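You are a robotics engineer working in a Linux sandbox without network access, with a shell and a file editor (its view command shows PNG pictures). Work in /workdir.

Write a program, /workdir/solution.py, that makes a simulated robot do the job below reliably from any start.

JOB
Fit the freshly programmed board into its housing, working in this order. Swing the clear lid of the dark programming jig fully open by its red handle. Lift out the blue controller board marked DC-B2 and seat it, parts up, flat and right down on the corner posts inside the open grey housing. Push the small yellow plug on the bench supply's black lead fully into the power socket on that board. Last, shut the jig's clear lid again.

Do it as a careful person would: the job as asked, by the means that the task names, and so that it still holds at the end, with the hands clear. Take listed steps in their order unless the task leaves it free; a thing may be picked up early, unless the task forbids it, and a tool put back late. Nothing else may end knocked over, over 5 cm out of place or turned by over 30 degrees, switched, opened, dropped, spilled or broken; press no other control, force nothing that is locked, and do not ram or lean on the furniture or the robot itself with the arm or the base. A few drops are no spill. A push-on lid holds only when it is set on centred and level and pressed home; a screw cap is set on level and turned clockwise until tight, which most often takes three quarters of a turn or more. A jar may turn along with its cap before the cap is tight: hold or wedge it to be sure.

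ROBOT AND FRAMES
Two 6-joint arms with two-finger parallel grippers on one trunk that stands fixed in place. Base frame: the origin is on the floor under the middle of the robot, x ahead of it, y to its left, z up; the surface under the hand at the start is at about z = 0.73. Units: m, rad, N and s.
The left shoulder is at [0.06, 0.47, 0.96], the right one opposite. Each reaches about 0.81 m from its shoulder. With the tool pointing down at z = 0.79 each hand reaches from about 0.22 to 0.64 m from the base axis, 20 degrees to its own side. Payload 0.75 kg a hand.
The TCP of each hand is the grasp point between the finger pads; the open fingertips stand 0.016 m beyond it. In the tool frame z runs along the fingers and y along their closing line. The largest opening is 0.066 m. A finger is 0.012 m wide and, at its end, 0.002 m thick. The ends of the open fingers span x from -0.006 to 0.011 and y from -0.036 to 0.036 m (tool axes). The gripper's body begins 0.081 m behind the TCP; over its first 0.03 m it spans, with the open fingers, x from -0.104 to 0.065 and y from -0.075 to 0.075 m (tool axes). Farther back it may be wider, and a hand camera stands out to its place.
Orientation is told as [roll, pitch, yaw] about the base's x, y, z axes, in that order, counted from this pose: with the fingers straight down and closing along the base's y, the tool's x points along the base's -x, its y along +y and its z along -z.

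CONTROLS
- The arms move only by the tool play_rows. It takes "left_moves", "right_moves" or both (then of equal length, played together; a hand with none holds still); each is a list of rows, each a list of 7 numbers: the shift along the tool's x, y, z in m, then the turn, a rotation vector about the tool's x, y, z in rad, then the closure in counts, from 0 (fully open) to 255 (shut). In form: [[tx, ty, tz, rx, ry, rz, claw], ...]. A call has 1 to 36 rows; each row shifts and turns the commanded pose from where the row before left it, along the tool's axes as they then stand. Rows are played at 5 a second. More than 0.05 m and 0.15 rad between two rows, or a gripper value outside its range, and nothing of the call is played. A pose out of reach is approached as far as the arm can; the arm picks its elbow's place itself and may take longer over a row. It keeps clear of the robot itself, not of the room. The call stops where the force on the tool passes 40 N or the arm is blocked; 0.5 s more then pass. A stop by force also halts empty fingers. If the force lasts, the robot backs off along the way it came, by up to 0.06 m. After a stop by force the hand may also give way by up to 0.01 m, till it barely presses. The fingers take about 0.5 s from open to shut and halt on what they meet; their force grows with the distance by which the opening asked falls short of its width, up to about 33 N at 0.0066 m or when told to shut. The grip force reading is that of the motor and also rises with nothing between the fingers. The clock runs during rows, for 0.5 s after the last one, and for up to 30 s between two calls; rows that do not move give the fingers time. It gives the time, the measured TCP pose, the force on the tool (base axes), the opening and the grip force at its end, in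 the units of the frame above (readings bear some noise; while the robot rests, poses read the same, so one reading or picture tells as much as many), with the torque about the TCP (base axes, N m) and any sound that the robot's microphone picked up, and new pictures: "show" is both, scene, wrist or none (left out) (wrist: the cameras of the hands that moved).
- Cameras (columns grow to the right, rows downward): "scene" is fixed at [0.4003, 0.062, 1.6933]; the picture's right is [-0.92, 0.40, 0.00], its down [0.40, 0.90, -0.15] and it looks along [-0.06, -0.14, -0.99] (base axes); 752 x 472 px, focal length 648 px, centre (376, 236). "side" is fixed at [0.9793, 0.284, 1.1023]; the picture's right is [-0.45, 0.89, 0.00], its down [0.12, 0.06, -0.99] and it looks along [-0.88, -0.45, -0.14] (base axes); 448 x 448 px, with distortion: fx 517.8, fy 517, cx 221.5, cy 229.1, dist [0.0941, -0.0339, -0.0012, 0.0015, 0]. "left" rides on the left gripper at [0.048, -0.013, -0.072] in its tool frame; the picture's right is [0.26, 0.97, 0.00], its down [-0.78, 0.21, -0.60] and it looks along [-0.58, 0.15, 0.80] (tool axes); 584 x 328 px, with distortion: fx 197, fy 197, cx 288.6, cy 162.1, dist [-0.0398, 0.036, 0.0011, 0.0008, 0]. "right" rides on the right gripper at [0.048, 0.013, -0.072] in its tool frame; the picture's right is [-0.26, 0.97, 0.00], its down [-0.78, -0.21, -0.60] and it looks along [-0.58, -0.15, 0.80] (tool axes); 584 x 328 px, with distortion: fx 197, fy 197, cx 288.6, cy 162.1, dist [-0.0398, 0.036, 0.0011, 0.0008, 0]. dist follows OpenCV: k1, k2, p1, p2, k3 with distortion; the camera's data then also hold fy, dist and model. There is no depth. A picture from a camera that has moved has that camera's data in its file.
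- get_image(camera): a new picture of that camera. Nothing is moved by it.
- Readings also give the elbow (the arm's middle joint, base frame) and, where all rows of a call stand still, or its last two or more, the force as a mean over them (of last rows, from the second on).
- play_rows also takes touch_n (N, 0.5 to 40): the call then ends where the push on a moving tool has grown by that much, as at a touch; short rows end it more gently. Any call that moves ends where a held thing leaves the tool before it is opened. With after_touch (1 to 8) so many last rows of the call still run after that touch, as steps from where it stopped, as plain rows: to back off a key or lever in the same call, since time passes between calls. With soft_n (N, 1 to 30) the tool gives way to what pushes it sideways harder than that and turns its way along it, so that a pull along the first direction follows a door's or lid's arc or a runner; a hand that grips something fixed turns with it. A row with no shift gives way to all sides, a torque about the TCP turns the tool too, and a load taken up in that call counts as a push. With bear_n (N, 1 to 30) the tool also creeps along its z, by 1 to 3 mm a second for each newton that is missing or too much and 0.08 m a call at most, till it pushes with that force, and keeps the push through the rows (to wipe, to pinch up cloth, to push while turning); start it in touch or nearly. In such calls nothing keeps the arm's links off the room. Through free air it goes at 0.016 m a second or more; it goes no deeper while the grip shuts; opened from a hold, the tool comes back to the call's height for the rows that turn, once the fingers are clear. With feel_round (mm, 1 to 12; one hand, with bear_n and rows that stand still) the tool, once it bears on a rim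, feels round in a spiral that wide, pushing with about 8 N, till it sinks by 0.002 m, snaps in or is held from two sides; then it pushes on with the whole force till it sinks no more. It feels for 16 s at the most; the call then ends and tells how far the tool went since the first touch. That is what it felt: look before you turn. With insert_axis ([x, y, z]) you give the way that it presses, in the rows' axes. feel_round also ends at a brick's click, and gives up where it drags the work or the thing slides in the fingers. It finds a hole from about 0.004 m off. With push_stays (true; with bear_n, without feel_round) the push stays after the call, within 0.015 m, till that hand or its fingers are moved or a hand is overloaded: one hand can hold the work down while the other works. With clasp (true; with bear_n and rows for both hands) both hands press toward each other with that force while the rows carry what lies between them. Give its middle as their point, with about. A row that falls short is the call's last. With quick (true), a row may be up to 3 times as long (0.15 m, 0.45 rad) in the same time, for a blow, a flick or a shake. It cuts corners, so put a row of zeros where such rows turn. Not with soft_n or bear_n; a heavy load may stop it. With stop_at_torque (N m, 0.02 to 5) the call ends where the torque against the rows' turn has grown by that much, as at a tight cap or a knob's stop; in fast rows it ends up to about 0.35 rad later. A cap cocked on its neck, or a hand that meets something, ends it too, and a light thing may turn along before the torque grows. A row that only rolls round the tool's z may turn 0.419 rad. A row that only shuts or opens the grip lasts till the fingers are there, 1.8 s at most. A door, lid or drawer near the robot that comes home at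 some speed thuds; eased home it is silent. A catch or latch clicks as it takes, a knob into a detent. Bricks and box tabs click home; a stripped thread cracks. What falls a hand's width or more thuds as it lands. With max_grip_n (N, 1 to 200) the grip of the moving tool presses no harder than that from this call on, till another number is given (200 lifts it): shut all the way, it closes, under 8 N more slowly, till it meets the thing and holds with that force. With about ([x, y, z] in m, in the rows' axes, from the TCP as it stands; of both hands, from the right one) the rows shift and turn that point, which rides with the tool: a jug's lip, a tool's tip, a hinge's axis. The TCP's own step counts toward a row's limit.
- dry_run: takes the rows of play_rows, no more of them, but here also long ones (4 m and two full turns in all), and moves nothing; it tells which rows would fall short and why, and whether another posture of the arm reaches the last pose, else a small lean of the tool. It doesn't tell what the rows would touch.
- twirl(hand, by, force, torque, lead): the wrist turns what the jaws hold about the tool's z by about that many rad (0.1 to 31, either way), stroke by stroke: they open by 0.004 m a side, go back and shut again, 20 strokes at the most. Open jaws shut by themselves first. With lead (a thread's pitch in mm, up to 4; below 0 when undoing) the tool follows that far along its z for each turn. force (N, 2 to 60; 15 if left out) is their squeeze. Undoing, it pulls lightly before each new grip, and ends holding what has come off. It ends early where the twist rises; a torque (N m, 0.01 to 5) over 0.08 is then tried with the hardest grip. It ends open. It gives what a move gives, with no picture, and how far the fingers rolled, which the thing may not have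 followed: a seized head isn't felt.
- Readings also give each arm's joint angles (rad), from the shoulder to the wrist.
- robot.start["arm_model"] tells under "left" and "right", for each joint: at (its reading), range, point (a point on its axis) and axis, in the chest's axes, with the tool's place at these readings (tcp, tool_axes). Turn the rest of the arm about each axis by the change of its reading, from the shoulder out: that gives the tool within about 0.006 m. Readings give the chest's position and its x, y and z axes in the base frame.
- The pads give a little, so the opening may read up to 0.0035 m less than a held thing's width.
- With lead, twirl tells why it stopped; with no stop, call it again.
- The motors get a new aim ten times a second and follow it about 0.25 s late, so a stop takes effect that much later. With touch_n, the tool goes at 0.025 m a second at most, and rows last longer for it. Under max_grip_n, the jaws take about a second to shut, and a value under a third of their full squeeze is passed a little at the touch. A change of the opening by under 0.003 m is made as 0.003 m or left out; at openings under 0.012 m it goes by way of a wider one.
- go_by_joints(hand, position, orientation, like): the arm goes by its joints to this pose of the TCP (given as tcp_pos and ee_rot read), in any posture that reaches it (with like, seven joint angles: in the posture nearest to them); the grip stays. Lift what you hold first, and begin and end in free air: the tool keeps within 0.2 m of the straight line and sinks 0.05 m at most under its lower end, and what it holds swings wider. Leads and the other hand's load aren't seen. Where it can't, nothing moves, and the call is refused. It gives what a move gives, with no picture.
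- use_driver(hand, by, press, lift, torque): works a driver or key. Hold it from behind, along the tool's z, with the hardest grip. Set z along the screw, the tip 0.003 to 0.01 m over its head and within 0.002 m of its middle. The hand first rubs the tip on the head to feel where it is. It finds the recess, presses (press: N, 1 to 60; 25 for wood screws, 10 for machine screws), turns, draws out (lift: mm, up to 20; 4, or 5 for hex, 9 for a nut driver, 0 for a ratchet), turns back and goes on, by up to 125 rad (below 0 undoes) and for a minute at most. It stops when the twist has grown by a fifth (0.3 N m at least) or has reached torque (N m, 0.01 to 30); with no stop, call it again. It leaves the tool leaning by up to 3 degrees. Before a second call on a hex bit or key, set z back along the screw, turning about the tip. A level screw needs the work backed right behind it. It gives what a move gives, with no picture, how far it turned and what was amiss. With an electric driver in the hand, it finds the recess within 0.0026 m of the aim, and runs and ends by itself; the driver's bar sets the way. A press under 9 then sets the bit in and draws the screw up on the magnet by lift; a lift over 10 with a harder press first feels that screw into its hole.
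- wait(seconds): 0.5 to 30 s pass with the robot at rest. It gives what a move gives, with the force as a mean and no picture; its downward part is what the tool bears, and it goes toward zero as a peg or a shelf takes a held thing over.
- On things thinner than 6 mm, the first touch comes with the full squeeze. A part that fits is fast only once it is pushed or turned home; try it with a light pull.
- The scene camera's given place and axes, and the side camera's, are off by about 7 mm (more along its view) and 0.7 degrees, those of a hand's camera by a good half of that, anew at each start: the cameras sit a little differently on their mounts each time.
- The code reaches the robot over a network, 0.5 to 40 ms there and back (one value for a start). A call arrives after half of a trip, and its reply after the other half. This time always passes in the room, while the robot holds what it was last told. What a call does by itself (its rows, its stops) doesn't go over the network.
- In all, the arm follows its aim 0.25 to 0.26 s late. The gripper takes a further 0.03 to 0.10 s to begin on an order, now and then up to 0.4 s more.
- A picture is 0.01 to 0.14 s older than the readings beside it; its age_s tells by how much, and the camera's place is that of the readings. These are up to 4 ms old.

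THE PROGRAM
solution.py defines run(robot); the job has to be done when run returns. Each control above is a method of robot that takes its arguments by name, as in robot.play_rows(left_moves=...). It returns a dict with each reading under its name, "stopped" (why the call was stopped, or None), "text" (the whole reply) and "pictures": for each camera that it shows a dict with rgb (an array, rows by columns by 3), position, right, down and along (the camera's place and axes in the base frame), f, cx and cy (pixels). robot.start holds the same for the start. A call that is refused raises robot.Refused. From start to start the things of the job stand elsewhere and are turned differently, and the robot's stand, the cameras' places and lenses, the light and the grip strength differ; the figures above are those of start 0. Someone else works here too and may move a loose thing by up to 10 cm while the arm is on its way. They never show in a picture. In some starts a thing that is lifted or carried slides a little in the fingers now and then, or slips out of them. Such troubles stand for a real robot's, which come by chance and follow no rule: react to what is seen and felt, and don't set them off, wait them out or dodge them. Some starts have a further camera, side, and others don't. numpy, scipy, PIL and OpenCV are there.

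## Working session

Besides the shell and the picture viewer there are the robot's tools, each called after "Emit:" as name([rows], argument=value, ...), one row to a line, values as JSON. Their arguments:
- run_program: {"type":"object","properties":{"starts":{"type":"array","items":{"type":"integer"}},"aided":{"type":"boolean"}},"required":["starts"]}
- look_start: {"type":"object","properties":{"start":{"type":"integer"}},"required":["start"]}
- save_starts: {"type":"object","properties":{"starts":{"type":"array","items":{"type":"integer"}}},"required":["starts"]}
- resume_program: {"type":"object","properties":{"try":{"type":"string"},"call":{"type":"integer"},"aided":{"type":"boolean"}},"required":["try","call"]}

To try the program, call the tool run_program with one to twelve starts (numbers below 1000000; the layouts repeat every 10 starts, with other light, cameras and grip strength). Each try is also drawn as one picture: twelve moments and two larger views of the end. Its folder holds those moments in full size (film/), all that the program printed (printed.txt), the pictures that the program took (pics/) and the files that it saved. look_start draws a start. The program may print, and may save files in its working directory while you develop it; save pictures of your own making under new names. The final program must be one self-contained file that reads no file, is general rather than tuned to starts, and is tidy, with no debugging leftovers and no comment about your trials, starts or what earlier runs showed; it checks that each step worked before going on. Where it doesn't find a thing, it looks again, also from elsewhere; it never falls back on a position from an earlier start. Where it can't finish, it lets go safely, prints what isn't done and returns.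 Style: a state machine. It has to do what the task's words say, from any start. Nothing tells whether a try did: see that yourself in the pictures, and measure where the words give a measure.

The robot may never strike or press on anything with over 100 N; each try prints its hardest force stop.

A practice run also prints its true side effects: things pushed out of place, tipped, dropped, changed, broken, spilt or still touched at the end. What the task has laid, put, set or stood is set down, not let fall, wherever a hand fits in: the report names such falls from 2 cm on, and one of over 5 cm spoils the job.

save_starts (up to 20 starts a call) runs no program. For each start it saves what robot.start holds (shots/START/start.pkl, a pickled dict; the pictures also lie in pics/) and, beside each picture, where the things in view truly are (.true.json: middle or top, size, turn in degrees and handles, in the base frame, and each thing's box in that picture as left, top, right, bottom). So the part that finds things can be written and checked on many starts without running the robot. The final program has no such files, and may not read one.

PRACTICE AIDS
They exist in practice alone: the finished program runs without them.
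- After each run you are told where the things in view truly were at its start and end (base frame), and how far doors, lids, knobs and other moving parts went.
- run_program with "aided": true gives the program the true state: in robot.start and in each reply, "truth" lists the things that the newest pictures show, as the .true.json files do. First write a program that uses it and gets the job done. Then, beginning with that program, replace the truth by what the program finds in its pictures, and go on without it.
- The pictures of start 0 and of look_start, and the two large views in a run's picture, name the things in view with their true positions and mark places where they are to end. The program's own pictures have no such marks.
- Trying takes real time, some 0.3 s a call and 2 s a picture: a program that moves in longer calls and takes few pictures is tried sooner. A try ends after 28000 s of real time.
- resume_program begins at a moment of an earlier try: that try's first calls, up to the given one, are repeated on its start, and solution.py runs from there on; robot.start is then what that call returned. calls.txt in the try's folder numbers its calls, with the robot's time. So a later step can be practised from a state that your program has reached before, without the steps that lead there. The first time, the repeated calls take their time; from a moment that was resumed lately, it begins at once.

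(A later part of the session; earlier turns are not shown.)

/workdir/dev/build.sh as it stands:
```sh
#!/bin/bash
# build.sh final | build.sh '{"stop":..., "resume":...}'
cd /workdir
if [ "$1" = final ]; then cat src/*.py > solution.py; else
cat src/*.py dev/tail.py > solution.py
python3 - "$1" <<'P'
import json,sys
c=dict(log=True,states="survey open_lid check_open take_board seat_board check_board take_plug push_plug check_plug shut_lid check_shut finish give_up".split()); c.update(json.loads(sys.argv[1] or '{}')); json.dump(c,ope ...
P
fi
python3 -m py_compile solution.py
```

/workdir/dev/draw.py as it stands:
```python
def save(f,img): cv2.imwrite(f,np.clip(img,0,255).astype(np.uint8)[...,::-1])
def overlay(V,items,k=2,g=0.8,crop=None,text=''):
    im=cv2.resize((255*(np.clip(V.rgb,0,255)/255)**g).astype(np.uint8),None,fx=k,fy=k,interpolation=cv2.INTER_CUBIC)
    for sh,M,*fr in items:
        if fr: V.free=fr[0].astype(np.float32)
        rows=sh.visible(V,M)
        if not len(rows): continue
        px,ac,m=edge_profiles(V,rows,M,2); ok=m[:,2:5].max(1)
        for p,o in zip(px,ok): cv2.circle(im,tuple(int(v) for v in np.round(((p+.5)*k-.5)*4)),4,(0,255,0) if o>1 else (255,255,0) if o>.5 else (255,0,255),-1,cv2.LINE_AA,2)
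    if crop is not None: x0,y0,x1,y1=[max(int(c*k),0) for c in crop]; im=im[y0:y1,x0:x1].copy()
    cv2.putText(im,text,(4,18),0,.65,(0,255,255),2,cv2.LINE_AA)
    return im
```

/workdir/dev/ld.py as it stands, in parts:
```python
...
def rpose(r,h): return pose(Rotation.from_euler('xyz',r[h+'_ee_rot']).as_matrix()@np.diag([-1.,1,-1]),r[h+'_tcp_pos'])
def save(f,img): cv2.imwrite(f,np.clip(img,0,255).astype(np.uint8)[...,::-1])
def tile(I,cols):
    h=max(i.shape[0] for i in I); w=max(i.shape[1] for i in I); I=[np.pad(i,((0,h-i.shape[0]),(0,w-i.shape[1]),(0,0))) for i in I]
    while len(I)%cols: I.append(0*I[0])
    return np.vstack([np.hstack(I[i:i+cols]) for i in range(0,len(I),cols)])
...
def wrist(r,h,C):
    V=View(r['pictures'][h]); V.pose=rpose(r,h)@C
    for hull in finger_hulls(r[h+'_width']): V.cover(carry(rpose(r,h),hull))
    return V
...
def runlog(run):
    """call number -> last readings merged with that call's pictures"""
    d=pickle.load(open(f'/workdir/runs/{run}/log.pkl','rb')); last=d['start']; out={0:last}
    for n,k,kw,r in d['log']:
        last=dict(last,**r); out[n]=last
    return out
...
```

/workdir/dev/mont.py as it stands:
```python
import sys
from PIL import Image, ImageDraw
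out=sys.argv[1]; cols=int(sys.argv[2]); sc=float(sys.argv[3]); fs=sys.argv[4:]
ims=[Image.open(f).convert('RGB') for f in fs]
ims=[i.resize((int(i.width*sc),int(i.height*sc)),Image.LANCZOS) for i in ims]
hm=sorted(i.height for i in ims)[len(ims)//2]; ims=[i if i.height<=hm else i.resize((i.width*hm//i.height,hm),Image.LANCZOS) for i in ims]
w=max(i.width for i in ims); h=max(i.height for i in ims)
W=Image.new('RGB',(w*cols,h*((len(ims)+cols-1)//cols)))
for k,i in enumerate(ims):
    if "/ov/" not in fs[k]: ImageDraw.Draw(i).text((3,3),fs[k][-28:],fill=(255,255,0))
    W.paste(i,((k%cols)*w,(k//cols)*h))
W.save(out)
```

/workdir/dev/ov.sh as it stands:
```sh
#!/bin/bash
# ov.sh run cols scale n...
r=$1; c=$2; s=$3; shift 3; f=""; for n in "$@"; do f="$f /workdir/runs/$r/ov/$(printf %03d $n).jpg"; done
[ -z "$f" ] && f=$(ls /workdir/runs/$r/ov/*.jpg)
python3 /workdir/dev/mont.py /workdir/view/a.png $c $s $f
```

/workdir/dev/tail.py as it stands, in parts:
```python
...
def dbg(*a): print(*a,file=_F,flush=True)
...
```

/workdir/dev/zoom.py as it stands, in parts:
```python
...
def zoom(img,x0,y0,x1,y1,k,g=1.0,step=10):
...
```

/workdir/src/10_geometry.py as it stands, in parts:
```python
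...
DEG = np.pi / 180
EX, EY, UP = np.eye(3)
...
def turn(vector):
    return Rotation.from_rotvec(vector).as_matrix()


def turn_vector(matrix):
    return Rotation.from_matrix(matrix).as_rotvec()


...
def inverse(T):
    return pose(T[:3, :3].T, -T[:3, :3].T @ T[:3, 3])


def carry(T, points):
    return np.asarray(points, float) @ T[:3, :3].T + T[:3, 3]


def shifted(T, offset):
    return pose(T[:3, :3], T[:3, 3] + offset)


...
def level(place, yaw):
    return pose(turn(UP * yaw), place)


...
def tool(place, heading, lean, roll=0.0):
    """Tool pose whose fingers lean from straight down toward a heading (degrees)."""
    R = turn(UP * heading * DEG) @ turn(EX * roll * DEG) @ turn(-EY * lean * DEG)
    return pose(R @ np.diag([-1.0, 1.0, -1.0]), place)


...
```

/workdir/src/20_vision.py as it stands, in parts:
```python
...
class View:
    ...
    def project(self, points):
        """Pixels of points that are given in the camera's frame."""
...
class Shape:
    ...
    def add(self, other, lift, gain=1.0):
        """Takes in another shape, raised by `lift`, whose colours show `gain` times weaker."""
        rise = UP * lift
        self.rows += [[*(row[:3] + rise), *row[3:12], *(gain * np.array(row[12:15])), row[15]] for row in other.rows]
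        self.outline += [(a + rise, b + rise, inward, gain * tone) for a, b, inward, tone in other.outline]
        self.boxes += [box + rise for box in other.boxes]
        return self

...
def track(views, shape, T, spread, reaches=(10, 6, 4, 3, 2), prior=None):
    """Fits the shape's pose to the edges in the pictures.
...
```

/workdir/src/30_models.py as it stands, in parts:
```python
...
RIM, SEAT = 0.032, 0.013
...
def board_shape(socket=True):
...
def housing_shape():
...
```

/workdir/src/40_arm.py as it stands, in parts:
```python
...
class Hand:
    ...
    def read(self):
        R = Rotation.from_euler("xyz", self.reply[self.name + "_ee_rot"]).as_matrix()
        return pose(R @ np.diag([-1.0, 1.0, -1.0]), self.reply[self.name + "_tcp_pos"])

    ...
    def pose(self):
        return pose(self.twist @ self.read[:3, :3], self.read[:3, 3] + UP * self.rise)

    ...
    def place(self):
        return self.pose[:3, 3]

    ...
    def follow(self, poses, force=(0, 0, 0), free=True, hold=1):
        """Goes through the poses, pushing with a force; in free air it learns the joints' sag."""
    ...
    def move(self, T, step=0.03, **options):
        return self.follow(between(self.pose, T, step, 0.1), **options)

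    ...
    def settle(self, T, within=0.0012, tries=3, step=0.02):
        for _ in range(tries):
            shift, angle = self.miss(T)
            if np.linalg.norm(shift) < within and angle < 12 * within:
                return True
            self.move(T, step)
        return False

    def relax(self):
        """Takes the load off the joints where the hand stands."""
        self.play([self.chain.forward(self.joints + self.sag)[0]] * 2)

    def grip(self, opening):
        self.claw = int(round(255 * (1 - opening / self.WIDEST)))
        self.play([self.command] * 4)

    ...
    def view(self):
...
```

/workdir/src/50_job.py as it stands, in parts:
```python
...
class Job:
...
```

```bash
cd /workdir && sed -n '/== take_plug/,$p' runs/008_start0/dbg.txt | sed 's/| jig [^|]*//; s/| lid [^|]*//' | cut -c1-160; ls runs/008_start0/ov | tr '\n' ' '
```

```text
== take_plug 72
73 l at [ 309.1  365.5 1072.8] miss [ 0.9 -5.5 -2.8] 1.4  w65.9
74 r at [ 413.8 -180.5  875.5] miss [-2.8  0.5  4.5] 1.0  w65.9
   T brd 376,-121,747 y-135 t0 | hou 375,-120,746 y-135 t0 | plg 441,-170,748 y-67 t0
   agree r [ 371.4 -118.6  730. ] y44.2 t0.0 twist [ 0.1  0.7 -2.1] rise -3.1
76 r grip (0.036,) w36.0 0.1
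foot [ 434.  -169.6  730. ]
77 r at [ 409.2 -179.8  823.5] miss [-4.9 -0.6 -0.1] 0.7  w36.0
78 r at [ 405.9 -178.4  825.9] miss [-1.6 -2.  -2.5] 0.5  w36.0
   T brd 376,-121,747 y-135 t0 | hou 375,-120,746 y-135 t0 | plg 441,-170,748 y-67 t0
foot [ 431.5 -171.1  730. ]
80 r at [ 415.  -180.1  793.8] miss [-1.2  2.5  2.4] 0.6  w36.0
81 r at [ 414.7 -176.3  798.3] miss [-0.9 -1.3 -2.1] 0.3  w36.0
   T brd 376,-121,747 y-135 t0 | hou 375,-120,746 y-135 t0 | plg 441,-170,748 y-67 t0
foot [ 431.9 -171.7  730. ]
83 r at [ 423.4 -177.3  776.8] miss [-1.4  2.   1.3] 0.6  w36.0
84 r at [ 423.9 -173.9  780.5] miss [-1.9 -1.4 -2.4] 0.6  w36.0
85 r at [ 421.4 -176.   776.9] miss [0.6 0.7 1.2] 0.4  w36.0
   T brd 376,-121,747 y-135 t0 | hou 375,-120,746 y-135 t0 | plg 441,-170,748 y-67 t0
foot [ 432.1 -171.7  730. ]
87 r at [ 433.2 -173.3  762.3] miss [-3.   0.9 -2.3] 0.3  w35.8
88 r at [ 432.9 -172.   761.9] miss [-2.7 -0.4 -1.9] 0.5  w35.7
89 r at [ 431.6 -171.8  761.6] miss [-1.4 -0.6 -1.6] 0.5  w35.7
   T brd 375,-119,747 y-135 t0 | hou 373,-118,746 y-135 t0 | plg 441,-170,748 y-67 t0
91 r grip (0,) w11.3 32.8
   T brd 374,-118,747 y-135 t0 | hou 373,-118,746 y-135 t0 | plg 440,-169,748 y-70 t3
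93 r at [ 424.2 -170.6  817.5] miss [ 5.1 -1.7  1.5] 0.8  w11.3
   T brd 374,-118,747 y-135 t0 | hou 373,-118,746 y-135 t0 | plg 435,-167,806 y-69 t3
== push_plug 94
95 r at [ 386.5 -100.4  817.4] miss [ 5.3 -0.   5.1] 1.0  w11.3
96 r at [ 391.9 -100.4  822.7] miss [-0.1 -0.  -0.2] 0.4  w11.3
   T brd 374,-118,747 y-135 t0 | hou 373,-118,746 y-135 t0 | plg 401,-94,811 y-52 t3
   agree r [ 373.1 -117.7  743. ] y44.2 t0.0 twist [ 0.4  0.  -1.5] rise -2.2
98 r at [393.  -98.6 801.2] miss [ 0.5 -1.   1.3] 0.3  w11.3
   T brd 374,-118,747 y-135 t0 | hou 373,-118,746 y-135 t0 | plg 402,-93,789 y-53 t4
   agree r [ 373.2 -117.4  743. ] y44.2 t0.0 twist [ 0.3 -0.3 -1.7] rise -1.4
100 r at [394.2 -99.9 790.6] miss [-0.6  0.7 -0.1] 0.2  w11.3
   T brd 374,-118,747 y-135 t0 | hou 373,-118,746 y-135 t0 | plg 403,-94,778 y-53 t4
   agree r [ 373.6 -118.2  743. ] y44.2 t0.0 twist [-0.3 -0.3 -1.9] rise -1.4
scores 52:0.85/0.77 54:0.86/0.84 57:0.85/0.88 60:0.83/0.69 62:0.65/0.59 75:0.79 97:0.89 99:0.88 101:0.85
052.jpg 054.jpg 057.jpg 060.jpg 062.jpg 064.jpg 067.jpg 070.jpg 072.jpg 075.jpg 079.jpg 082.jpg 086.jpg 090.jpg 092.jpg 094.jpg 097.jpg 099.jpg 101.jpg 
```

```bash
cd /workdir && dev/ov.sh 008_start0 3 0.667 75 79 82 86 90 92 94 97 101
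```

```text
(no output)
```

View /workdir/view/a.png

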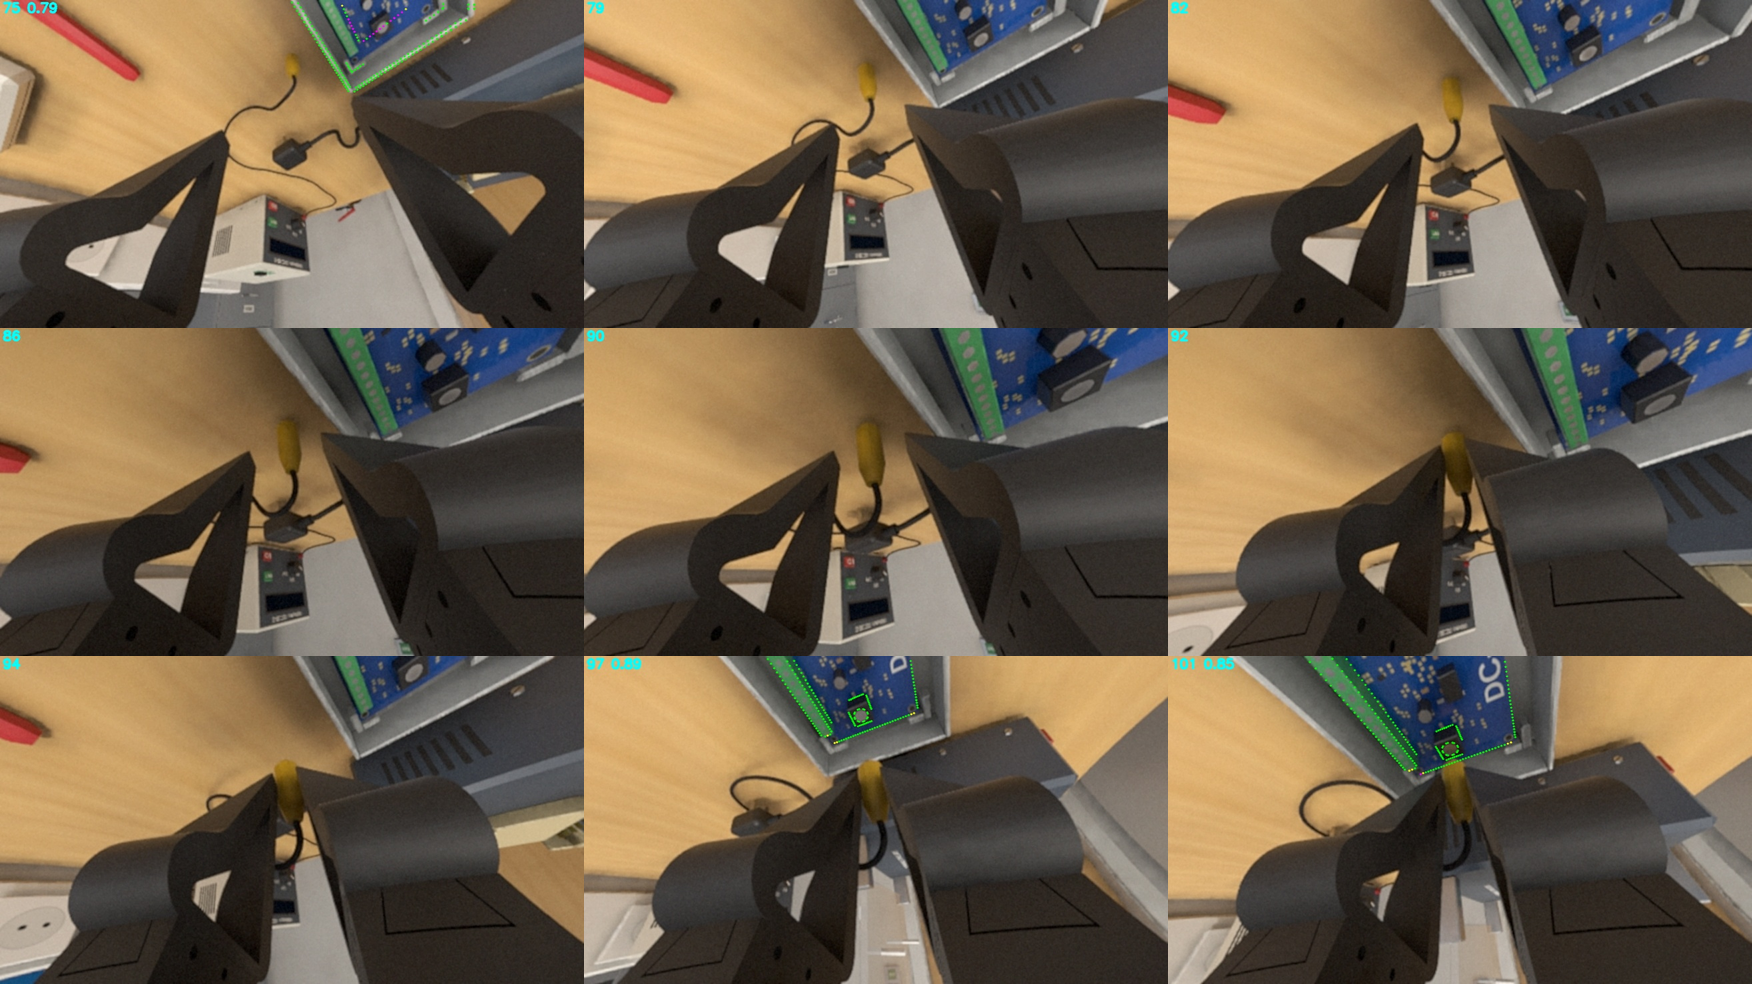

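```bash
cd /workdir && cat > dev/p3.py <<'P'
exec(open('dev/ld.py').read()); sys.path.insert(0,'dev'); from zoom import zoom
L=runlog('008_start0')
I=[zoom(L[n]['pictures']['right']['rgb'].astype(float),255,70,320,185,7,0.7) for n in (90,92,94,101)]
save('view/a.png',tile(I,4))
for n in (90,92,101): print([t for t in L[n]['truth'] if 'lead' in t['name'] or 'board' in t['name']])
P
sed -i 's/last=d\[.start.\]; out/last=d["start"]; out/' dev/ld.py; python3 dev/p3.py
```

```text
[{'name': 'controller board', 'centre': [0.375, -0.119, 0.747], 'size': [0.1, 0.07, 0.013], 'yaw': -135.0, 'tilt': 0, 'foot_top_z': [0.741, 0.754]}, {'name': 'supply lead plug', 'centre': [0.441, -0.17, 0.748], 'size': [0.014, 0.013, 0.036], 'yaw': -67.0, 'tilt': 0, 'foot_top_z': [0.73, 0.766]}, {'name': 'supply lead', 'centre': [0.623, -0.155, 0.739], 'corners': [[0.798, -0.097, 0.748], [0.764, -0.035, 0.732], [0.441, -0.169, 0.769], [0.544, -0.251, 0.732]], 'top_z': 0.786}]
[{'name': 'controller board', 'centre': [0.374, -0.118, 0.747], 'size': [0.1, 0.07, 0.013], 'yaw': -135.0, 'tilt': 0, 'foot_top_z': [0.741, 0.754]}, {'name': 'supply lead plug', 'centre': [0.44, -0.169, 0.748], 'size': [0.014, 0.013, 0.036], 'yaw': -70.0, 'tilt': 3, 'foot_top_z': [0.73, 0.767]}, {'name': 'supply lead', 'centre': [0.623, -0.154, 0.739], 'corners': [[0.798, -0.097, 0.748], [0.764, -0.035, 0.732], [0.441, -0.167, 0.769], [0.543, -0.25, 0.732]], 'top_z': 0.786}]
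[{'name': 'controller board', 'centre': [0.374, -0.118, 0.747], 'size': [0.1, 0.07, 0.013], 'yaw': -135.0, 'tilt': 0, 'foot_top_z': [0.741, 0.754]}, {'name': 'supply lead plug', 'centre': [0.403, -0.094, 0.778], 'size': [0.014, 0.013, 0.036], 'yaw': -53.0, 'tilt': 4, 'foot_top_z': [0.759, 0.796]}, {'name': 'supply lead', 'centre': [0.592, -0.115, 0.744], 'corners': [[0.798, -0.097, 0.748], [0.768, -0.037, 0.732], [0.403, -0.091, 0.799], [0.485, -0.178, 0.733]], 'top_z': 0.815}]
```

View /workdir/view/a.png

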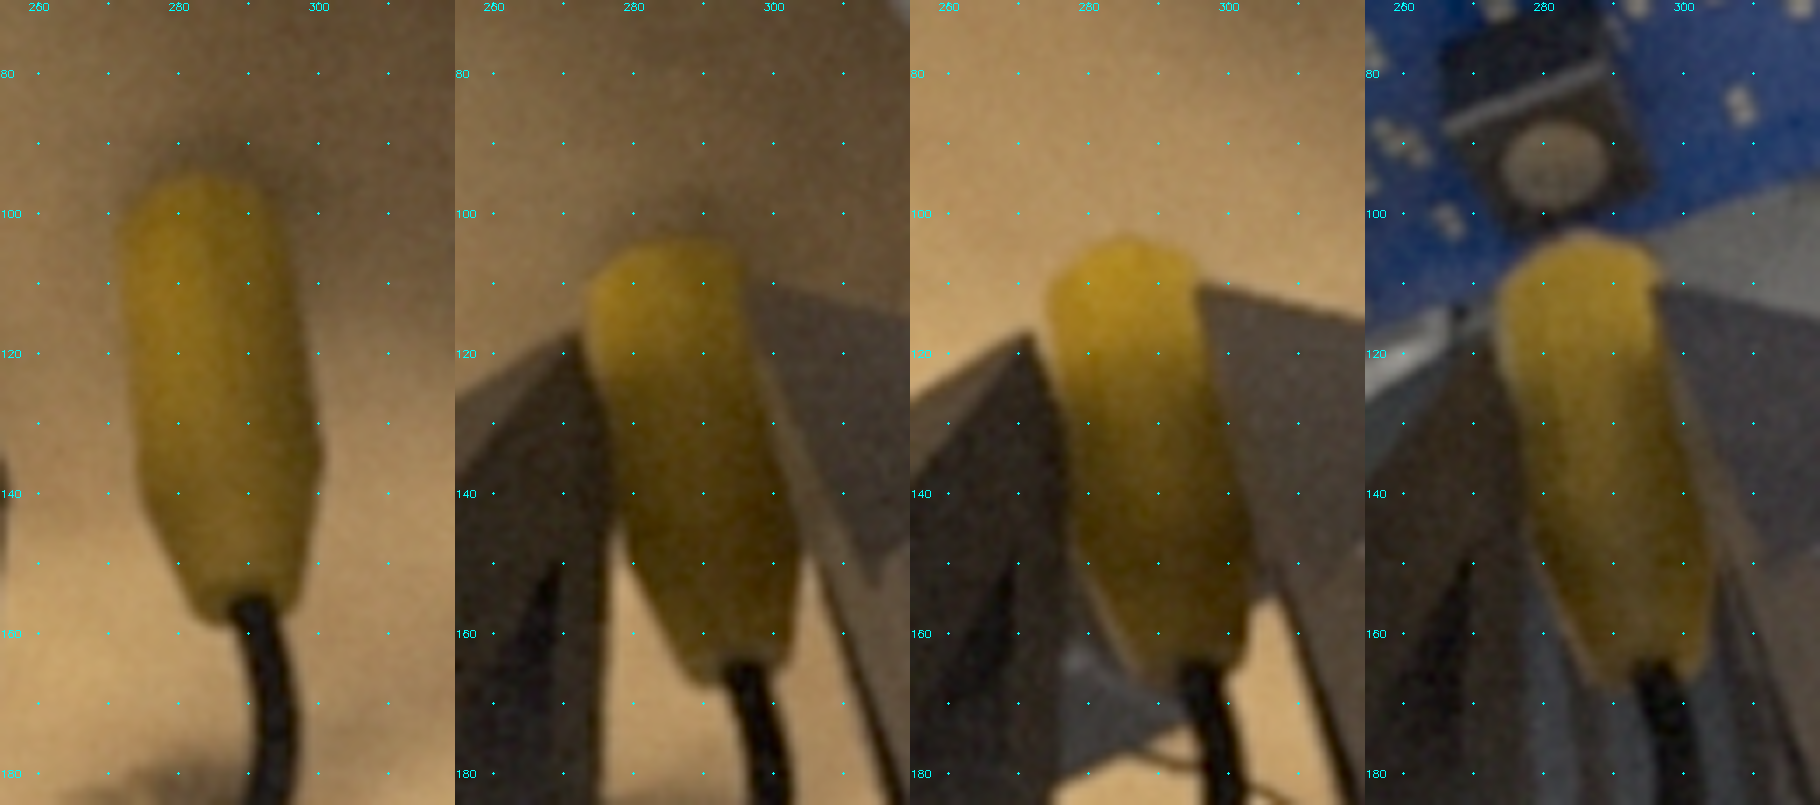

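```bash
cd /workdir && cat > dev/p4.py <<'P'
exec(open('dev/ld.py').read())
L=runlog('008_start0'); st=pickle.load(open('runs/008_start0/st_94_push_plug.pkl','rb'))[0]; C=st['hands'][1]['mount']
sh=housing_shape(); sh.rows=[r for r in sh.rows if not (0.005<r[2]<0.012)]; sh.add(board_shape(),SEAT)
H=level([.375,-.120,.73],45*DEG); Vs=[]
tw=turn(np.array([.1,.5,-2])*DEG)
for n in (75,79,82,86,90):
    V=wrist(L[n],'right',C); P=rpose(L[n],'right'); V.pose=pose(tw@P[:3,:3],P[:3,3]+[.003,-.001,-.002])@C
    Hn=H if n<90 else shifted(H,[-.002,.002,0])
    T,m=track([V],sh,Hn,[.01]*3+[.05]*3,(14,10,6,4,3,2)); old=V.pose; V.pose=Hn@inverse(T)@V.pose; Vs.append(V)
    D=V.pose@inverse(C); print(n,round(m,2),(D[:3,3]-P[:3,3])*1e3,turn_vector(D[:3,:3]@P[:3,:3].T)/DEG)
def contour(V):
    l=np.log(cv2.GaussianBlur(V.rgb,(0,0),.6)+12); y=l[...,1]-l[...,2]; k=4
    y=cv2.resize(y,None,fx=k,fy=k,interpolation=cv2.INTER_CUBIC); u=np.percentile(y,90); lab,n=ndimage.label(y>u+.25)
    b=1+np.argmax(np.bincount(lab.ravel())[1:]); m=(lab==b).astype(np.uint8)
    c=cv2.findContours(m,cv2.RETR_EXTERNAL,cv2.CHAIN_APPROX_NONE)[0][0][:,0]; return (c[::4]+.5)/k-.5
Cs=[contour(V) for V in Vs]
A=np.arange(32)*np.pi/16
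def res(x,ids):
    z0,z1,z2,r,rt=x[2:7]; sk=np.array([(x[0]+q*np.cos(a),x[1]+q*np.sin(a),730+z) for z,q in((z0,r),(z1,r),(z2,rt)) for a in A])*1e-3; o=[]
    for i in ids:
        h=cv2.convexHull(Vs[i].project(carry(inverse(Vs[i].pose),sk)).astype(np.float32))
        o+= [cv2.pointPolygonTest(h,tuple(map(float,p)),True) for p in Cs[i]]
    return np.array(o)
for ids in ([0,1,2,3,4],[0,1,2,3],[2,3,4]):
    s=least_squares(res,[441,-170,5,27,36,6,3.5],args=(ids,),diff_step=None,loss='soft_l1',x_scale=1,jac=lambda x,ids:np.array([(res(x+.05*e,ids)-res(x-.05*e,ids))/.1 for e in np.eye(7)]).T); print(s.x,np.std(s.fun))
P
python3 dev/p4.py
```

```text
75 0.79 [-0.336  -4.3342  1.4756] [ 0.4807 -0.0028 -1.338 ]
79 0.68 [ 0.1418 -4.1366 -0.0769] [ 1.0585 -0.0833 -1.475 ]
82 0.67 [ 0.3671 -2.0593  0.7003] [-0.0898  0.8102 -1.7822]
86 0.71 [-0.7407 -2.6784  0.4665] [-0.1098  0.3618 -1.5829]
90 0.72 [ 0.6118 -0.6028 -1.4393] [-0.5175  1.5727 -1.4528]
[ 442.9675 -171.0603   -2.8358   20.5466   31.0771    6.9307    4.206 ] 1.2631562027660093
[ 438.6975 -172.5525    3.0038   25.6297   34.8666    6.5899    4.1319] 0.5783673298495337
[ 467.1919 -166.1548  -29.935    -0.0536   15.2556    8.7078    4.8605] 1.2990514344536368
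```

```bash
cd /workdir && cat > dev/exp.py <<'P'
def exp(self):
    l, r = self.hands
    r.move(tool([0.41, -0.10, 0.90], 30, 25))
    r.view()
    for d, lean, dz in ((0.10, 50, 0.02), (0.06, 62, -0.02), (0.04, 62, -0.03)):
        l.settle(tool(r.place + d * turn(UP * 120 * DEG)[:, 0] + UP * dz, -60, lean), 0.003, 2)
        l.view()
    return None
Job.exp = exp
P
sed -i 's#cat src/\*.py dev/tail.py#cat src/*.py dev/exp.py dev/tail.py#' dev/build.sh
dev/build.sh '{"resume":"/workdir/runs/008_start0/st_94_push_plug.pkl","state":"exp"}'
```

```text
(no output)
```

Emit:
resume_program(try="008_start0", call=94, aided=true)

```text
start 0: the program ran to its end; ended at 120 s after 10 calls; force stops 0; side effects: psu jack is still touched; picture: runs/009_start0/film.png
truly, at the start (base frame, m): programming jig lid middle [0.487, 0.036, 0.843], turned to -0.0 degrees (shut 0.0, open 95.0); controller board middle [0.484, 0.039, 0.823], turned -135.0 degrees; controller housing top [0.375, -0.12, 0.741], turned -135.0 degrees; supply lead plug middle [0.441, -0.17, 0.748], turned -67.0 degrees; programming jig power button middle [0.367, 0.039, 0.758], slid to -0.0 (shut 0.0, open 0.002); firmware dial middle [0.395, 0.078, 0.76], turned to 0.0 degrees (shut 0.0, open 90.0); controller housing middle [0.375, -0.12, 0.746], turned -135.0 degrees; jig test key middle [0.45, 0.121, 0.75], slid to -0.0 (shut 0.0, open 0.002); programming jig middle [0.491, 0.032, 0.788], turned -135.0 degrees; jig program key middle [0.477, 0.148, 0.75], slid to -0.0 (shut 0.0, open 0.002); housing cover middle [0.12, -0.262, 0.734], turned -135.0 degrees; memory chip middle [0.365, -0.314, 0.734], turned -138.0 degrees; memory chip middle [0.333, -0.346, 0.734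], turned -135.0 degrees; memory chip middle [0.301, -0.378, 0.734], turned -132.0 degrees; programming jig cord middle [0.537, -0.094, 0.746]; programming jig plug middle [0.558, -0.163, 0.751], turned -135.0 degrees
truly, at the end (base frame, m): programming jig lid middle [0.542, -0.019, 0.918], turned to 94.5 degrees (shut 0.0, open 95.0); controller board middle [0.376, -0.119, 0.747], turned -135.0 degrees; supply lead plug middle [0.412, -0.093, 0.889], turned -56.0 degrees; controller housing middle [0.374, -0.119, 0.746], turned -135.0 degrees; programming jig power button middle [0.365, 0.045, 0.758], slid to -0.0 (shut 0.0, open 0.002); jig spring pins middle [0.482, 0.044, 0.814], slid to -0.0 (shut 0.0, open 0.001); programming jig middle [0.489, 0.036, 0.788], turned -136.0 degrees; firmware dial middle [0.393, 0.084, 0.76], turned to 0.0 degrees (shut 0.0, open 90.0); programming jig cord middle [0.533, -0.091, 0.745]; programming jig plug middle [0.557, -0.161, 0.751], turned -135.0 degrees; supply lead middle [0.59, -0.111, 0.78]; jig test key middle [0.449, 0.126, 0.75], slid to -0.0 (shut 0.0, open 0.002); memory chip middle [0.365, -0.314, 0.734], turned -138.0 degrees; jig program key middle [0.476, 0.153, 0.75], slid to -0.0 (shut 0.0, open 0.002); memory chip middle [0.333, -0.346, 0.734], turned -135.0 degrees; terminal screwdriver middle [0.409, -0.381, 0.738], turned -140.0 degrees
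truly, parts that move: programming jig lid turns from 0 (shut) to 95 (open) degrees: -0 at the start, -0 to 94.5 on the way, 94.5 at the end; programming jig power button slides from 0 (shut) to 2 (open) mm: -0 at the start, -0 to -0 on the way, -0 at the end; firmware dial turns from 0 (shut) to 90 (open) degrees: 0 at the start, 0 to 0 on the way, 0 at the end; jig test key slides from 0 (shut) to 2 (open) mm: -0 at the start, -0 to -0 on the way, -0 at the end; jig program key slides from 0 (shut) to 2 (open) mm: -0 at the start, -0 to -0 on the way, -0 at the end; jig spring pins slides from 0 (shut) to 1 (open) mm: -0 at the start, -0 to -0 on the way, -0 at the end; supply output button slides from 0 (shut) to 2 (open) mm: -0 at the start, -0 to -0 on the way, -0 at the end; supply voltage dial turns from 0 (shut) to 120 (open) degrees: 0 at the start, 0 to 0 on the way, 0 at the end
```

```bash
cd /workdir && cut -c1-130 runs/009_start0/dbg.txt; f=$(ls runs/009_start0/ov/*.jpg | tail -2); python3 dev/mont.py view/a.png 2 1 $f
```

```text
95 r at [402.5 -98.1 896.7] miss [ 7.5 -1.9  3.3] 1.7  w12.2
   T brd 376,-119,747 y-135 t0 | hou 374,-119,746 y-135 t0 | jig 489,36,788 y-136 t0 | lid 94.5 | plg 411,-94,885 y-56 t1
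97 l at [347.5 -13.2 912.5] miss [5.  1.7 4.2] 0.8  w65.9
98 l at [350.7 -14.  917.6] miss [ 1.8  2.5 -0.9] 0.6  w65.9
   T brd 376,-119,747 y-135 t0 | hou 374,-119,746 y-135 t0 | jig 489,36,788 y-136 t0 | lid 94.5 | plg 411,-93,888 y-56 t1
100 l at [368.3 -47.4 875.7] miss [4.2 1.3 1. ] 1.2  w65.9
101 l at [369.7 -48.4 875. ] miss [2.8 2.3 1.7] 1.0  w65.9
   T brd 376,-119,747 y-135 t0 | hou 374,-119,746 y-135 t0 | jig 489,36,788 y-136 t0 | lid 94.5 | plg 412,-92,889 y-56 t1
103 l at [381.1 -64.1 866.5] miss [1.4 0.6 0.2] 0.4  w65.9
   T brd 376,-119,747 y-135 t0 | hou 374,-119,746 y-135 t0 | jig 489,36,788 y-136 t0 | lid 94.5 | plg 412,-93,889 y-56 t1
scores
```

View /workdir/view/a.png

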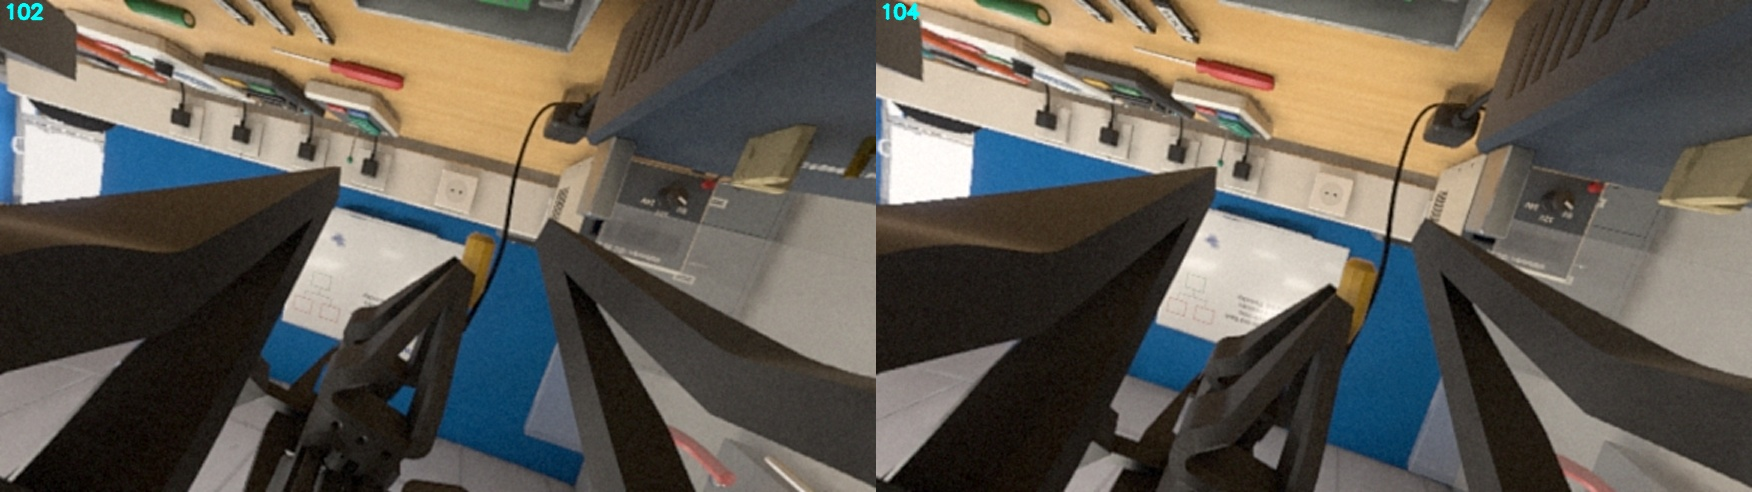

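```bash
cd /workdir && cat > dev/p3.py <<'P'
exec(open('dev/ld.py').read()); sys.path.insert(0,'dev'); from zoom import zoom
L=runlog('009_start0')
I=[zoom(L[102]['pictures']['left']['rgb'].astype(float),285,130,355,225,7,0.7),zoom(L[104]['pictures']['left']['rgb'].astype(float),285,150,355,245,7,0.7),zoom(L[96]['pictures']['right']['rgb'].astype(float),255,80,325,175,7,0.7)]
save('view/a.png',tile(I,3))
P
python3 dev/p3.py
```

```text
(no output)
```

View /workdir/view/a.png

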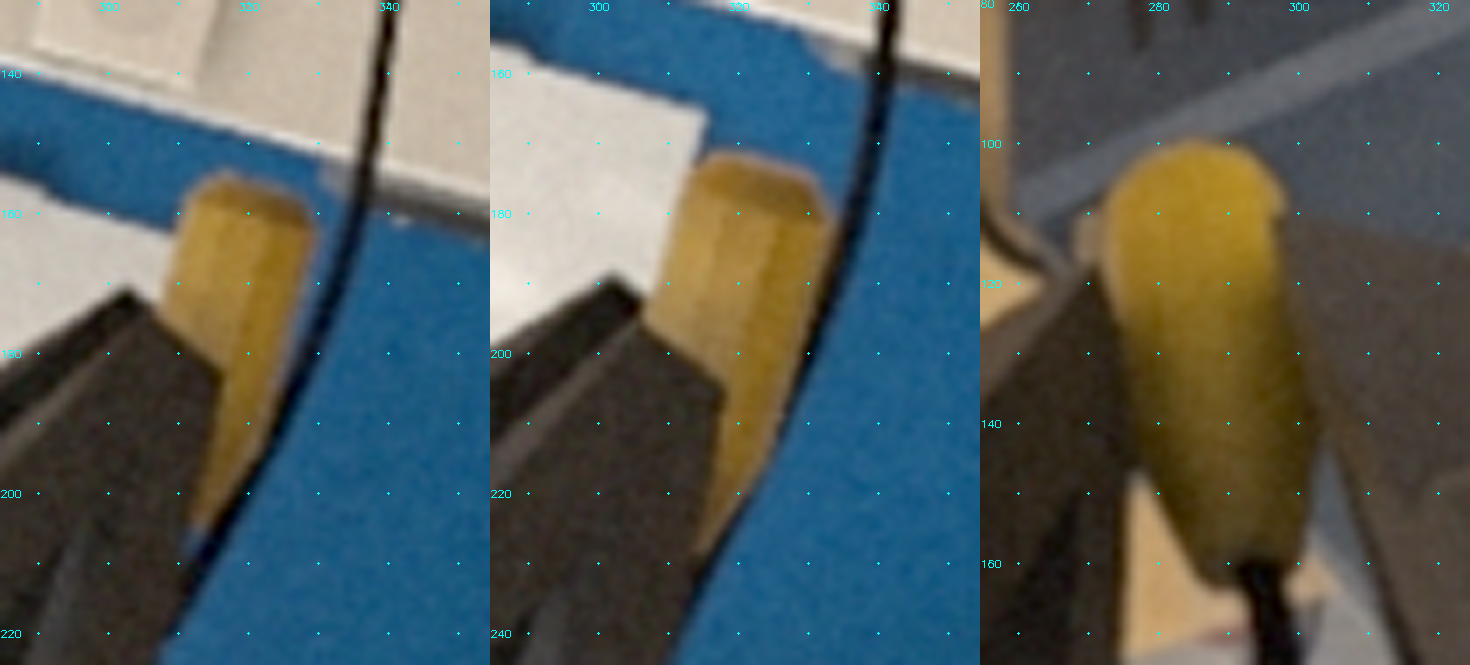

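```bash
cd /workdir
cat > dev/exp.py <<'P'
def exp(self):
    l, r = self.hands
    def tr(n): return np.array(_S['truth'][n]['centre'])
    r.move(tool([0.39, -0.10, 0.82], 35, 25))
    for off in (0.006, 0.004, 0.0025, 0.001, 0):
        for h in (0.008, 0.003, 0.003):
            r.view()
            goal = tr('controller board') * [1, 1, 0] + [0.0226, 0.0198, 0.7535 + 0.018 + h] + off * np.array([-.707, .707, 0])
            r.settle(shifted(r.pose, goal - tr('supply lead plug')), 0.001, 2)
        r.view()
        dbg('OFF', off, (tr('supply lead plug') - goal) * 1e3)
        top = r.pose
        r.move(shifted(top, -0.004 * UP), 0.002, free=False)
        for f in (2, 5, 8, 12, 16):
            r.follow([shifted(r.pose, -0.001 * UP)], -f * UP, free=False, hold=2)
            if f in (5, 16): r.view()
        if r.place[2] < top[2, 3] - 0.008: break
        r.relax()
        r.move(shifted(top, 0.005 * UP), 0.004)
    r.relax()
    r.grip(0.026)
    r.view()
    return None
Job.exp = exp
P
dev/build.sh '{"resume":"/workdir/runs/008_start0/st_94_push_plug.pkl","state":"exp"}'
```

```text
(no output)
```

Emit:
resume_program(try="008_start0", call=94, aided=true)

```text
start 0: the program ran to its end; ended at 157 s after 56 calls; force stops 1, the hardest at 40 N; side effects: psu lead is still touched; picture: runs/010_start0/film.png
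truly, at the start (base frame, m): programming jig lid middle [0.487, 0.036, 0.843], turned to -0.0 degrees (shut 0.0, open 95.0); controller board middle [0.484, 0.039, 0.823], turned -135.0 degrees; controller housing top [0.375, -0.12, 0.741], turned -135.0 degrees; supply lead plug middle [0.441, -0.17, 0.748], turned -67.0 degrees; programming jig power button middle [0.367, 0.039, 0.758], slid to -0.0 (shut 0.0, open 0.002); firmware dial middle [0.395, 0.078, 0.76], turned to 0.0 degrees (shut 0.0, open 90.0); controller housing middle [0.375, -0.12, 0.746], turned -135.0 degrees; jig test key middle [0.45, 0.121, 0.75], slid to -0.0 (shut 0.0, open 0.002); programming jig middle [0.491, 0.032, 0.788], turned -135.0 degrees; jig program key middle [0.477, 0.148, 0.75], slid to -0.0 (shut 0.0, open 0.002); housing cover middle [0.12, -0.262, 0.734], turned -135.0 degrees; memory chip middle [0.365, -0.314, 0.734], turned -138.0 degrees; memory chip middle [0.333, -0.346, 0.734], turned -135.0 degrees; memory chip middle [0.301, -0.378, 0.734], turned -132.0 degrees; programming jig cord middle [0.537, -0.094, 0.746]; programming jig plug middle [0.558, -0.163, 0.751], turned -135.0 degrees
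truly, at the end (base frame, m): programming jig lid middle [0.542, -0.019, 0.918], turned to 94.5 degrees (shut 0.0, open 95.0); controller board middle [0.38, -0.117, 0.747], turned -136.0 degrees; controller housing top [0.378, -0.117, 0.741], turned -135.0 degrees; supply lead plug middle [0.392, -0.1, 0.765], turned -58.0 degrees; controller housing middle [0.378, -0.117, 0.746], turned -135.0 degrees; programming jig cord middle [0.533, -0.091, 0.745]; programming jig power button middle [0.365, 0.045, 0.758], slid to -0.0 (shut 0.0, open 0.002); programming jig plug middle [0.557, -0.162, 0.751], turned -135.0 degrees; programming jig middle [0.489, 0.036, 0.788], turned -136.0 degrees; jig spring pins middle [0.482, 0.044, 0.814], slid to -0.0 (shut 0.0, open 0.001); firmware dial middle [0.393, 0.084, 0.76], turned to 0.0 degrees (shut 0.0, open 90.0); memory chip middle [0.365, -0.314, 0.734], turned -138.0 degrees; supply lead middle [0.589, -0.121, 0.742]; memory chip middle [0.333, -0.346, 0.734], turned -135.0 degrees; terminal screwdriver middle [0.409, -0.381, 0.738], turned -140.0 degrees; jig test key middle [0.449, 0.126, 0.75], slid to -0.0 (shut 0.0, open 0.002)
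truly, parts that move: programming jig lid turns from 0 (shut) to 95 (open) degrees: -0 at the start, -0 to 94.5 on the way, 94.5 at the end; programming jig power button slides from 0 (shut) to 2 (open) mm: -0 at the start, -0 to -0 on the way, -0 at the end; firmware dial turns from 0 (shut) to 90 (open) degrees: 0 at the start, 0 to 0 on the way, 0 at the end; jig test key slides from 0 (shut) to 2 (open) mm: -0 at the start, -0 to -0 on the way, -0 at the end; jig program key slides from 0 (shut) to 2 (open) mm: -0 at the start, -0 to -0 on the way, -0 at the end; jig spring pins slides from 0 (shut) to 1 (open) mm: -0 at the start, -0 to -0 on the way, -0 at the end
```

```bash
cd /workdir && sed 's/| jig [^|]*//; s/| lid [^|]*//; s/| hou [^|]*//' runs/010_start0/dbg.txt | cut -c1-140
```

```text
95 r at [384.1 -99.4 815.6] miss [ 5.9 -0.6  4.4] 1.2  w12.2
   T brd 376,-119,747 y-135 t0 | plg 392,-95,803 y-51 t2
97 r at [387.4 -99.8 790.8] miss [-0.9  0.4  1.3] 0.3  w12.2
98 r at [387.3 -99.2 793.2] miss [-0.8 -0.2 -1.1] 0.2  w12.2
   T brd 376,-119,747 y-135 t0 | plg 395,-95,781 y-51 t2
100 r at [386.3 -98.9 785.2] miss [ 0.4 -0.3  1.5] 0.4  w12.2
101 r at [387.2 -99.5 787.2] miss [-0.5  0.3 -0.5] 0.4  w12.2
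   T brd 376,-119,747 y-135 t0 | plg 395,-95,775 y-52 t2
   T brd 376,-119,747 y-135 t0 | plg 395,-95,775 y-52 t2
OFF 0.006 [ 0.6 -0.   0.5]
104 r at [387.4 -98.3 783.9] miss [-0.2 -1.2 -0.7] 0.5 F[0. 0. 0.] read [-3.3 -2.3  6.2] w12.2
105 r at [387.7 -98.4 783.8] miss [-0.3  0.1 -0.9] 0.6 F[-0. -0. -2.] read [-1.8 -3.4 10.4] w12.2
106 r at [387.8 -98.4 783.7] miss [-0.1  0.  -0.9] 0.5 F[-0. -0. -5.] read [-2.  -1.8 13.7] w12.2
   T brd 376,-119,747 y-135 t0 | plg 395,-93,772 y-52 t1
108 r at [387.7 -98.7 783.7] miss [ 0.1  0.3 -1. ] 0.8 F[-0. -0. -8.] read [-3.8 -5.3 17.5] w12.2
109 r at [387.6 -98.9 783.8] miss [ 0.1  0.2 -1.1] 1.0 F[ -0.  -0. -12.] read [-4.8 -6.5 24.4] w12.2
110 r at [ 385.7 -100.3  782.1] miss [1.9 1.4 0.7] 1.6 F[ -0.  -0. -16.] read [ 0.6  1.6 29.5] w11.9
   T brd 376,-119,747 y-135 t0 | plg 393,-95,772 y-47 t6
113 r at [387.6 -98.7 793. ] miss [-0.4 -0.8 -0.8] 0.3  w11.9
   T brd 376,-119,747 y-135 t0 | plg 396,-94,783 y-44 t7
115 r at [ 388.4 -100.6  790.2] miss [-1.  -0.5 -0.7] 0.1  w11.9
116 r at [388.  -99.6 790.7] miss [-0.6 -1.5 -1.2] 0.4  w11.9
   T brd 376,-119,747 y-135 t0 | plg 396,-95,780 y-44 t7
118 r at [ 387.5 -101.9  784.6] miss [0.3 0.9 0.6] 0.2  w11.9
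119 r at [ 386.7 -102.6  782.9] miss [1.1 1.6 2.3] 0.4  w11.9
   T brd 376,-119,747 y-135 t0 | plg 395,-98,773 y-43 t7
121 r at [ 386.2 -101.3  783.7] miss [1.3 0.3 0.7] 0.1  w11.9
122 r at [ 387.1 -101.5  783.7] miss [0.4 0.5 0.7] 0.1  w11.9
   T brd 376,-119,747 y-135 t0 | plg 395,-97,774 y-43 t7
OFF 0.004 [-0.8 -0.6 -0.5]
124 r at [ 388.3 -100.9  782.2] miss [-1.2 -0.6 -2.5] 0.4 F[0. 0. 0.] read [-4.6 -5.   8. ] w11.9
125 r at [ 388.4 -100.9  782.2] miss [-0.1  0.  -1. ] 0.4 F[-0. -0. -2.] read [-2.4 -3.2  8.7] w11.9
126 r at [ 388.6 -101.1  782.1] miss [-0.2  0.2 -0.9] 1.0 F[-0. -0. -5.] read [-3.3 -2.8 12.5] w11.9
   T brd 376,-118,747 y-135 t0 | plg 397,-96,772 y-44 t7
128 r at [ 388.5 -101.1  782.1] miss [ 0.1  0.  -1. ] 0.8 F[-0. -0. -8.] read [-1.5 -1.6 18.1] w11.9
129 r at [ 388.  -101.8  781.9] miss [ 0.5  0.7 -0.8] 1.2 F[ -0.  -0. -12.] read [-1.3 -1.2 23.7] w11.9
130 r at [ 385.3 -103.4  780.2] miss [2.7 1.6 0.7] 1.6 F[ -0.  -0. -16.] read [-2.2 -0.6 32. ] w11.9
   T brd 375,-119,747 y-135 t0 | plg 393,-99,772 y-45 t17
133 r at [388.7 -99.7 791.8] miss [-1.6 -1.8 -3.1] 0.4  w11.9
   T brd 375,-119,747 y-135 t0 | plg 397,-94,784 y-42 t19
135 r at [ 388.1 -102.7  787.1] miss [-0.6 -0.4  0.2] 0.2  w11.9
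   T brd 375,-119,747 y-135 t0 | plg 397,-97,779 y-42 t19
137 r at [ 387.2 -103.   783.1] miss [-0.3 -0.1 -0.5] 0.3  w11.9
   T brd 375,-119,747 y-135 t0 | plg 396,-98,775 y-42 t19
   T brd 375,-119,747 y-135 t0 | plg 396,-98,775 y-42 t19
OFF 0.0025 [ 0.2 -0.6  0.5]
140 r at [ 386.6 -103.   780.1] miss [ 0.6  0.  -1. ] 0.4 F[0. 0. 0.] read [-3.3 -1.4  6.9] w11.9
141 r at [ 387.  -102.9  780. ] miss [-0.4 -0.1 -0.9] 0.3 F[-0. -0. -2.] read [0.6 0.9 9. ] w11.9
142 r at [ 386.9 -103.3  779.9] miss [ 0.1  0.4 -0.9] 0.5 F[-0. -0. -5.] read [-0.1 -1.7 13.3] w11.9
   T brd 376,-119,747 y-135 t0 | plg 396,-98,772 y-42 t19
144 r at [ 387.  -103.7  779.8] miss [-0.1  0.4 -0.9] 0.3 F[-0. -0. -8.] read [-0.5 -0.8 19.5] w11.9
145 r at [ 385.7 -104.4  779.2] miss [ 1.3  0.7 -0.4] 0.7 F[ -0.  -0. -12.] read [-1.1 -0.9 26. ] w11.8
  ! 146 play_rows stopped in row 4 (right hand): the force on the tool passed its limit at 40 N (the readings are from after the stop); the 
146 r at [ 377.6 -111.6  766.5] miss [ 8.1  7.2 11.7] 2.9 F[ -0.  -0. -16.] read [-1.1 -1.4  1.5] w11.1
   T brd 381,-116,747 y-135 t0 | plg 389,-104,766 y-47 t69
149 r grip (0.026,) w26.0 0.1
   T brd 380,-117,747 y-136 t0 | plg 392,-100,765 y-58 t73
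scores
```

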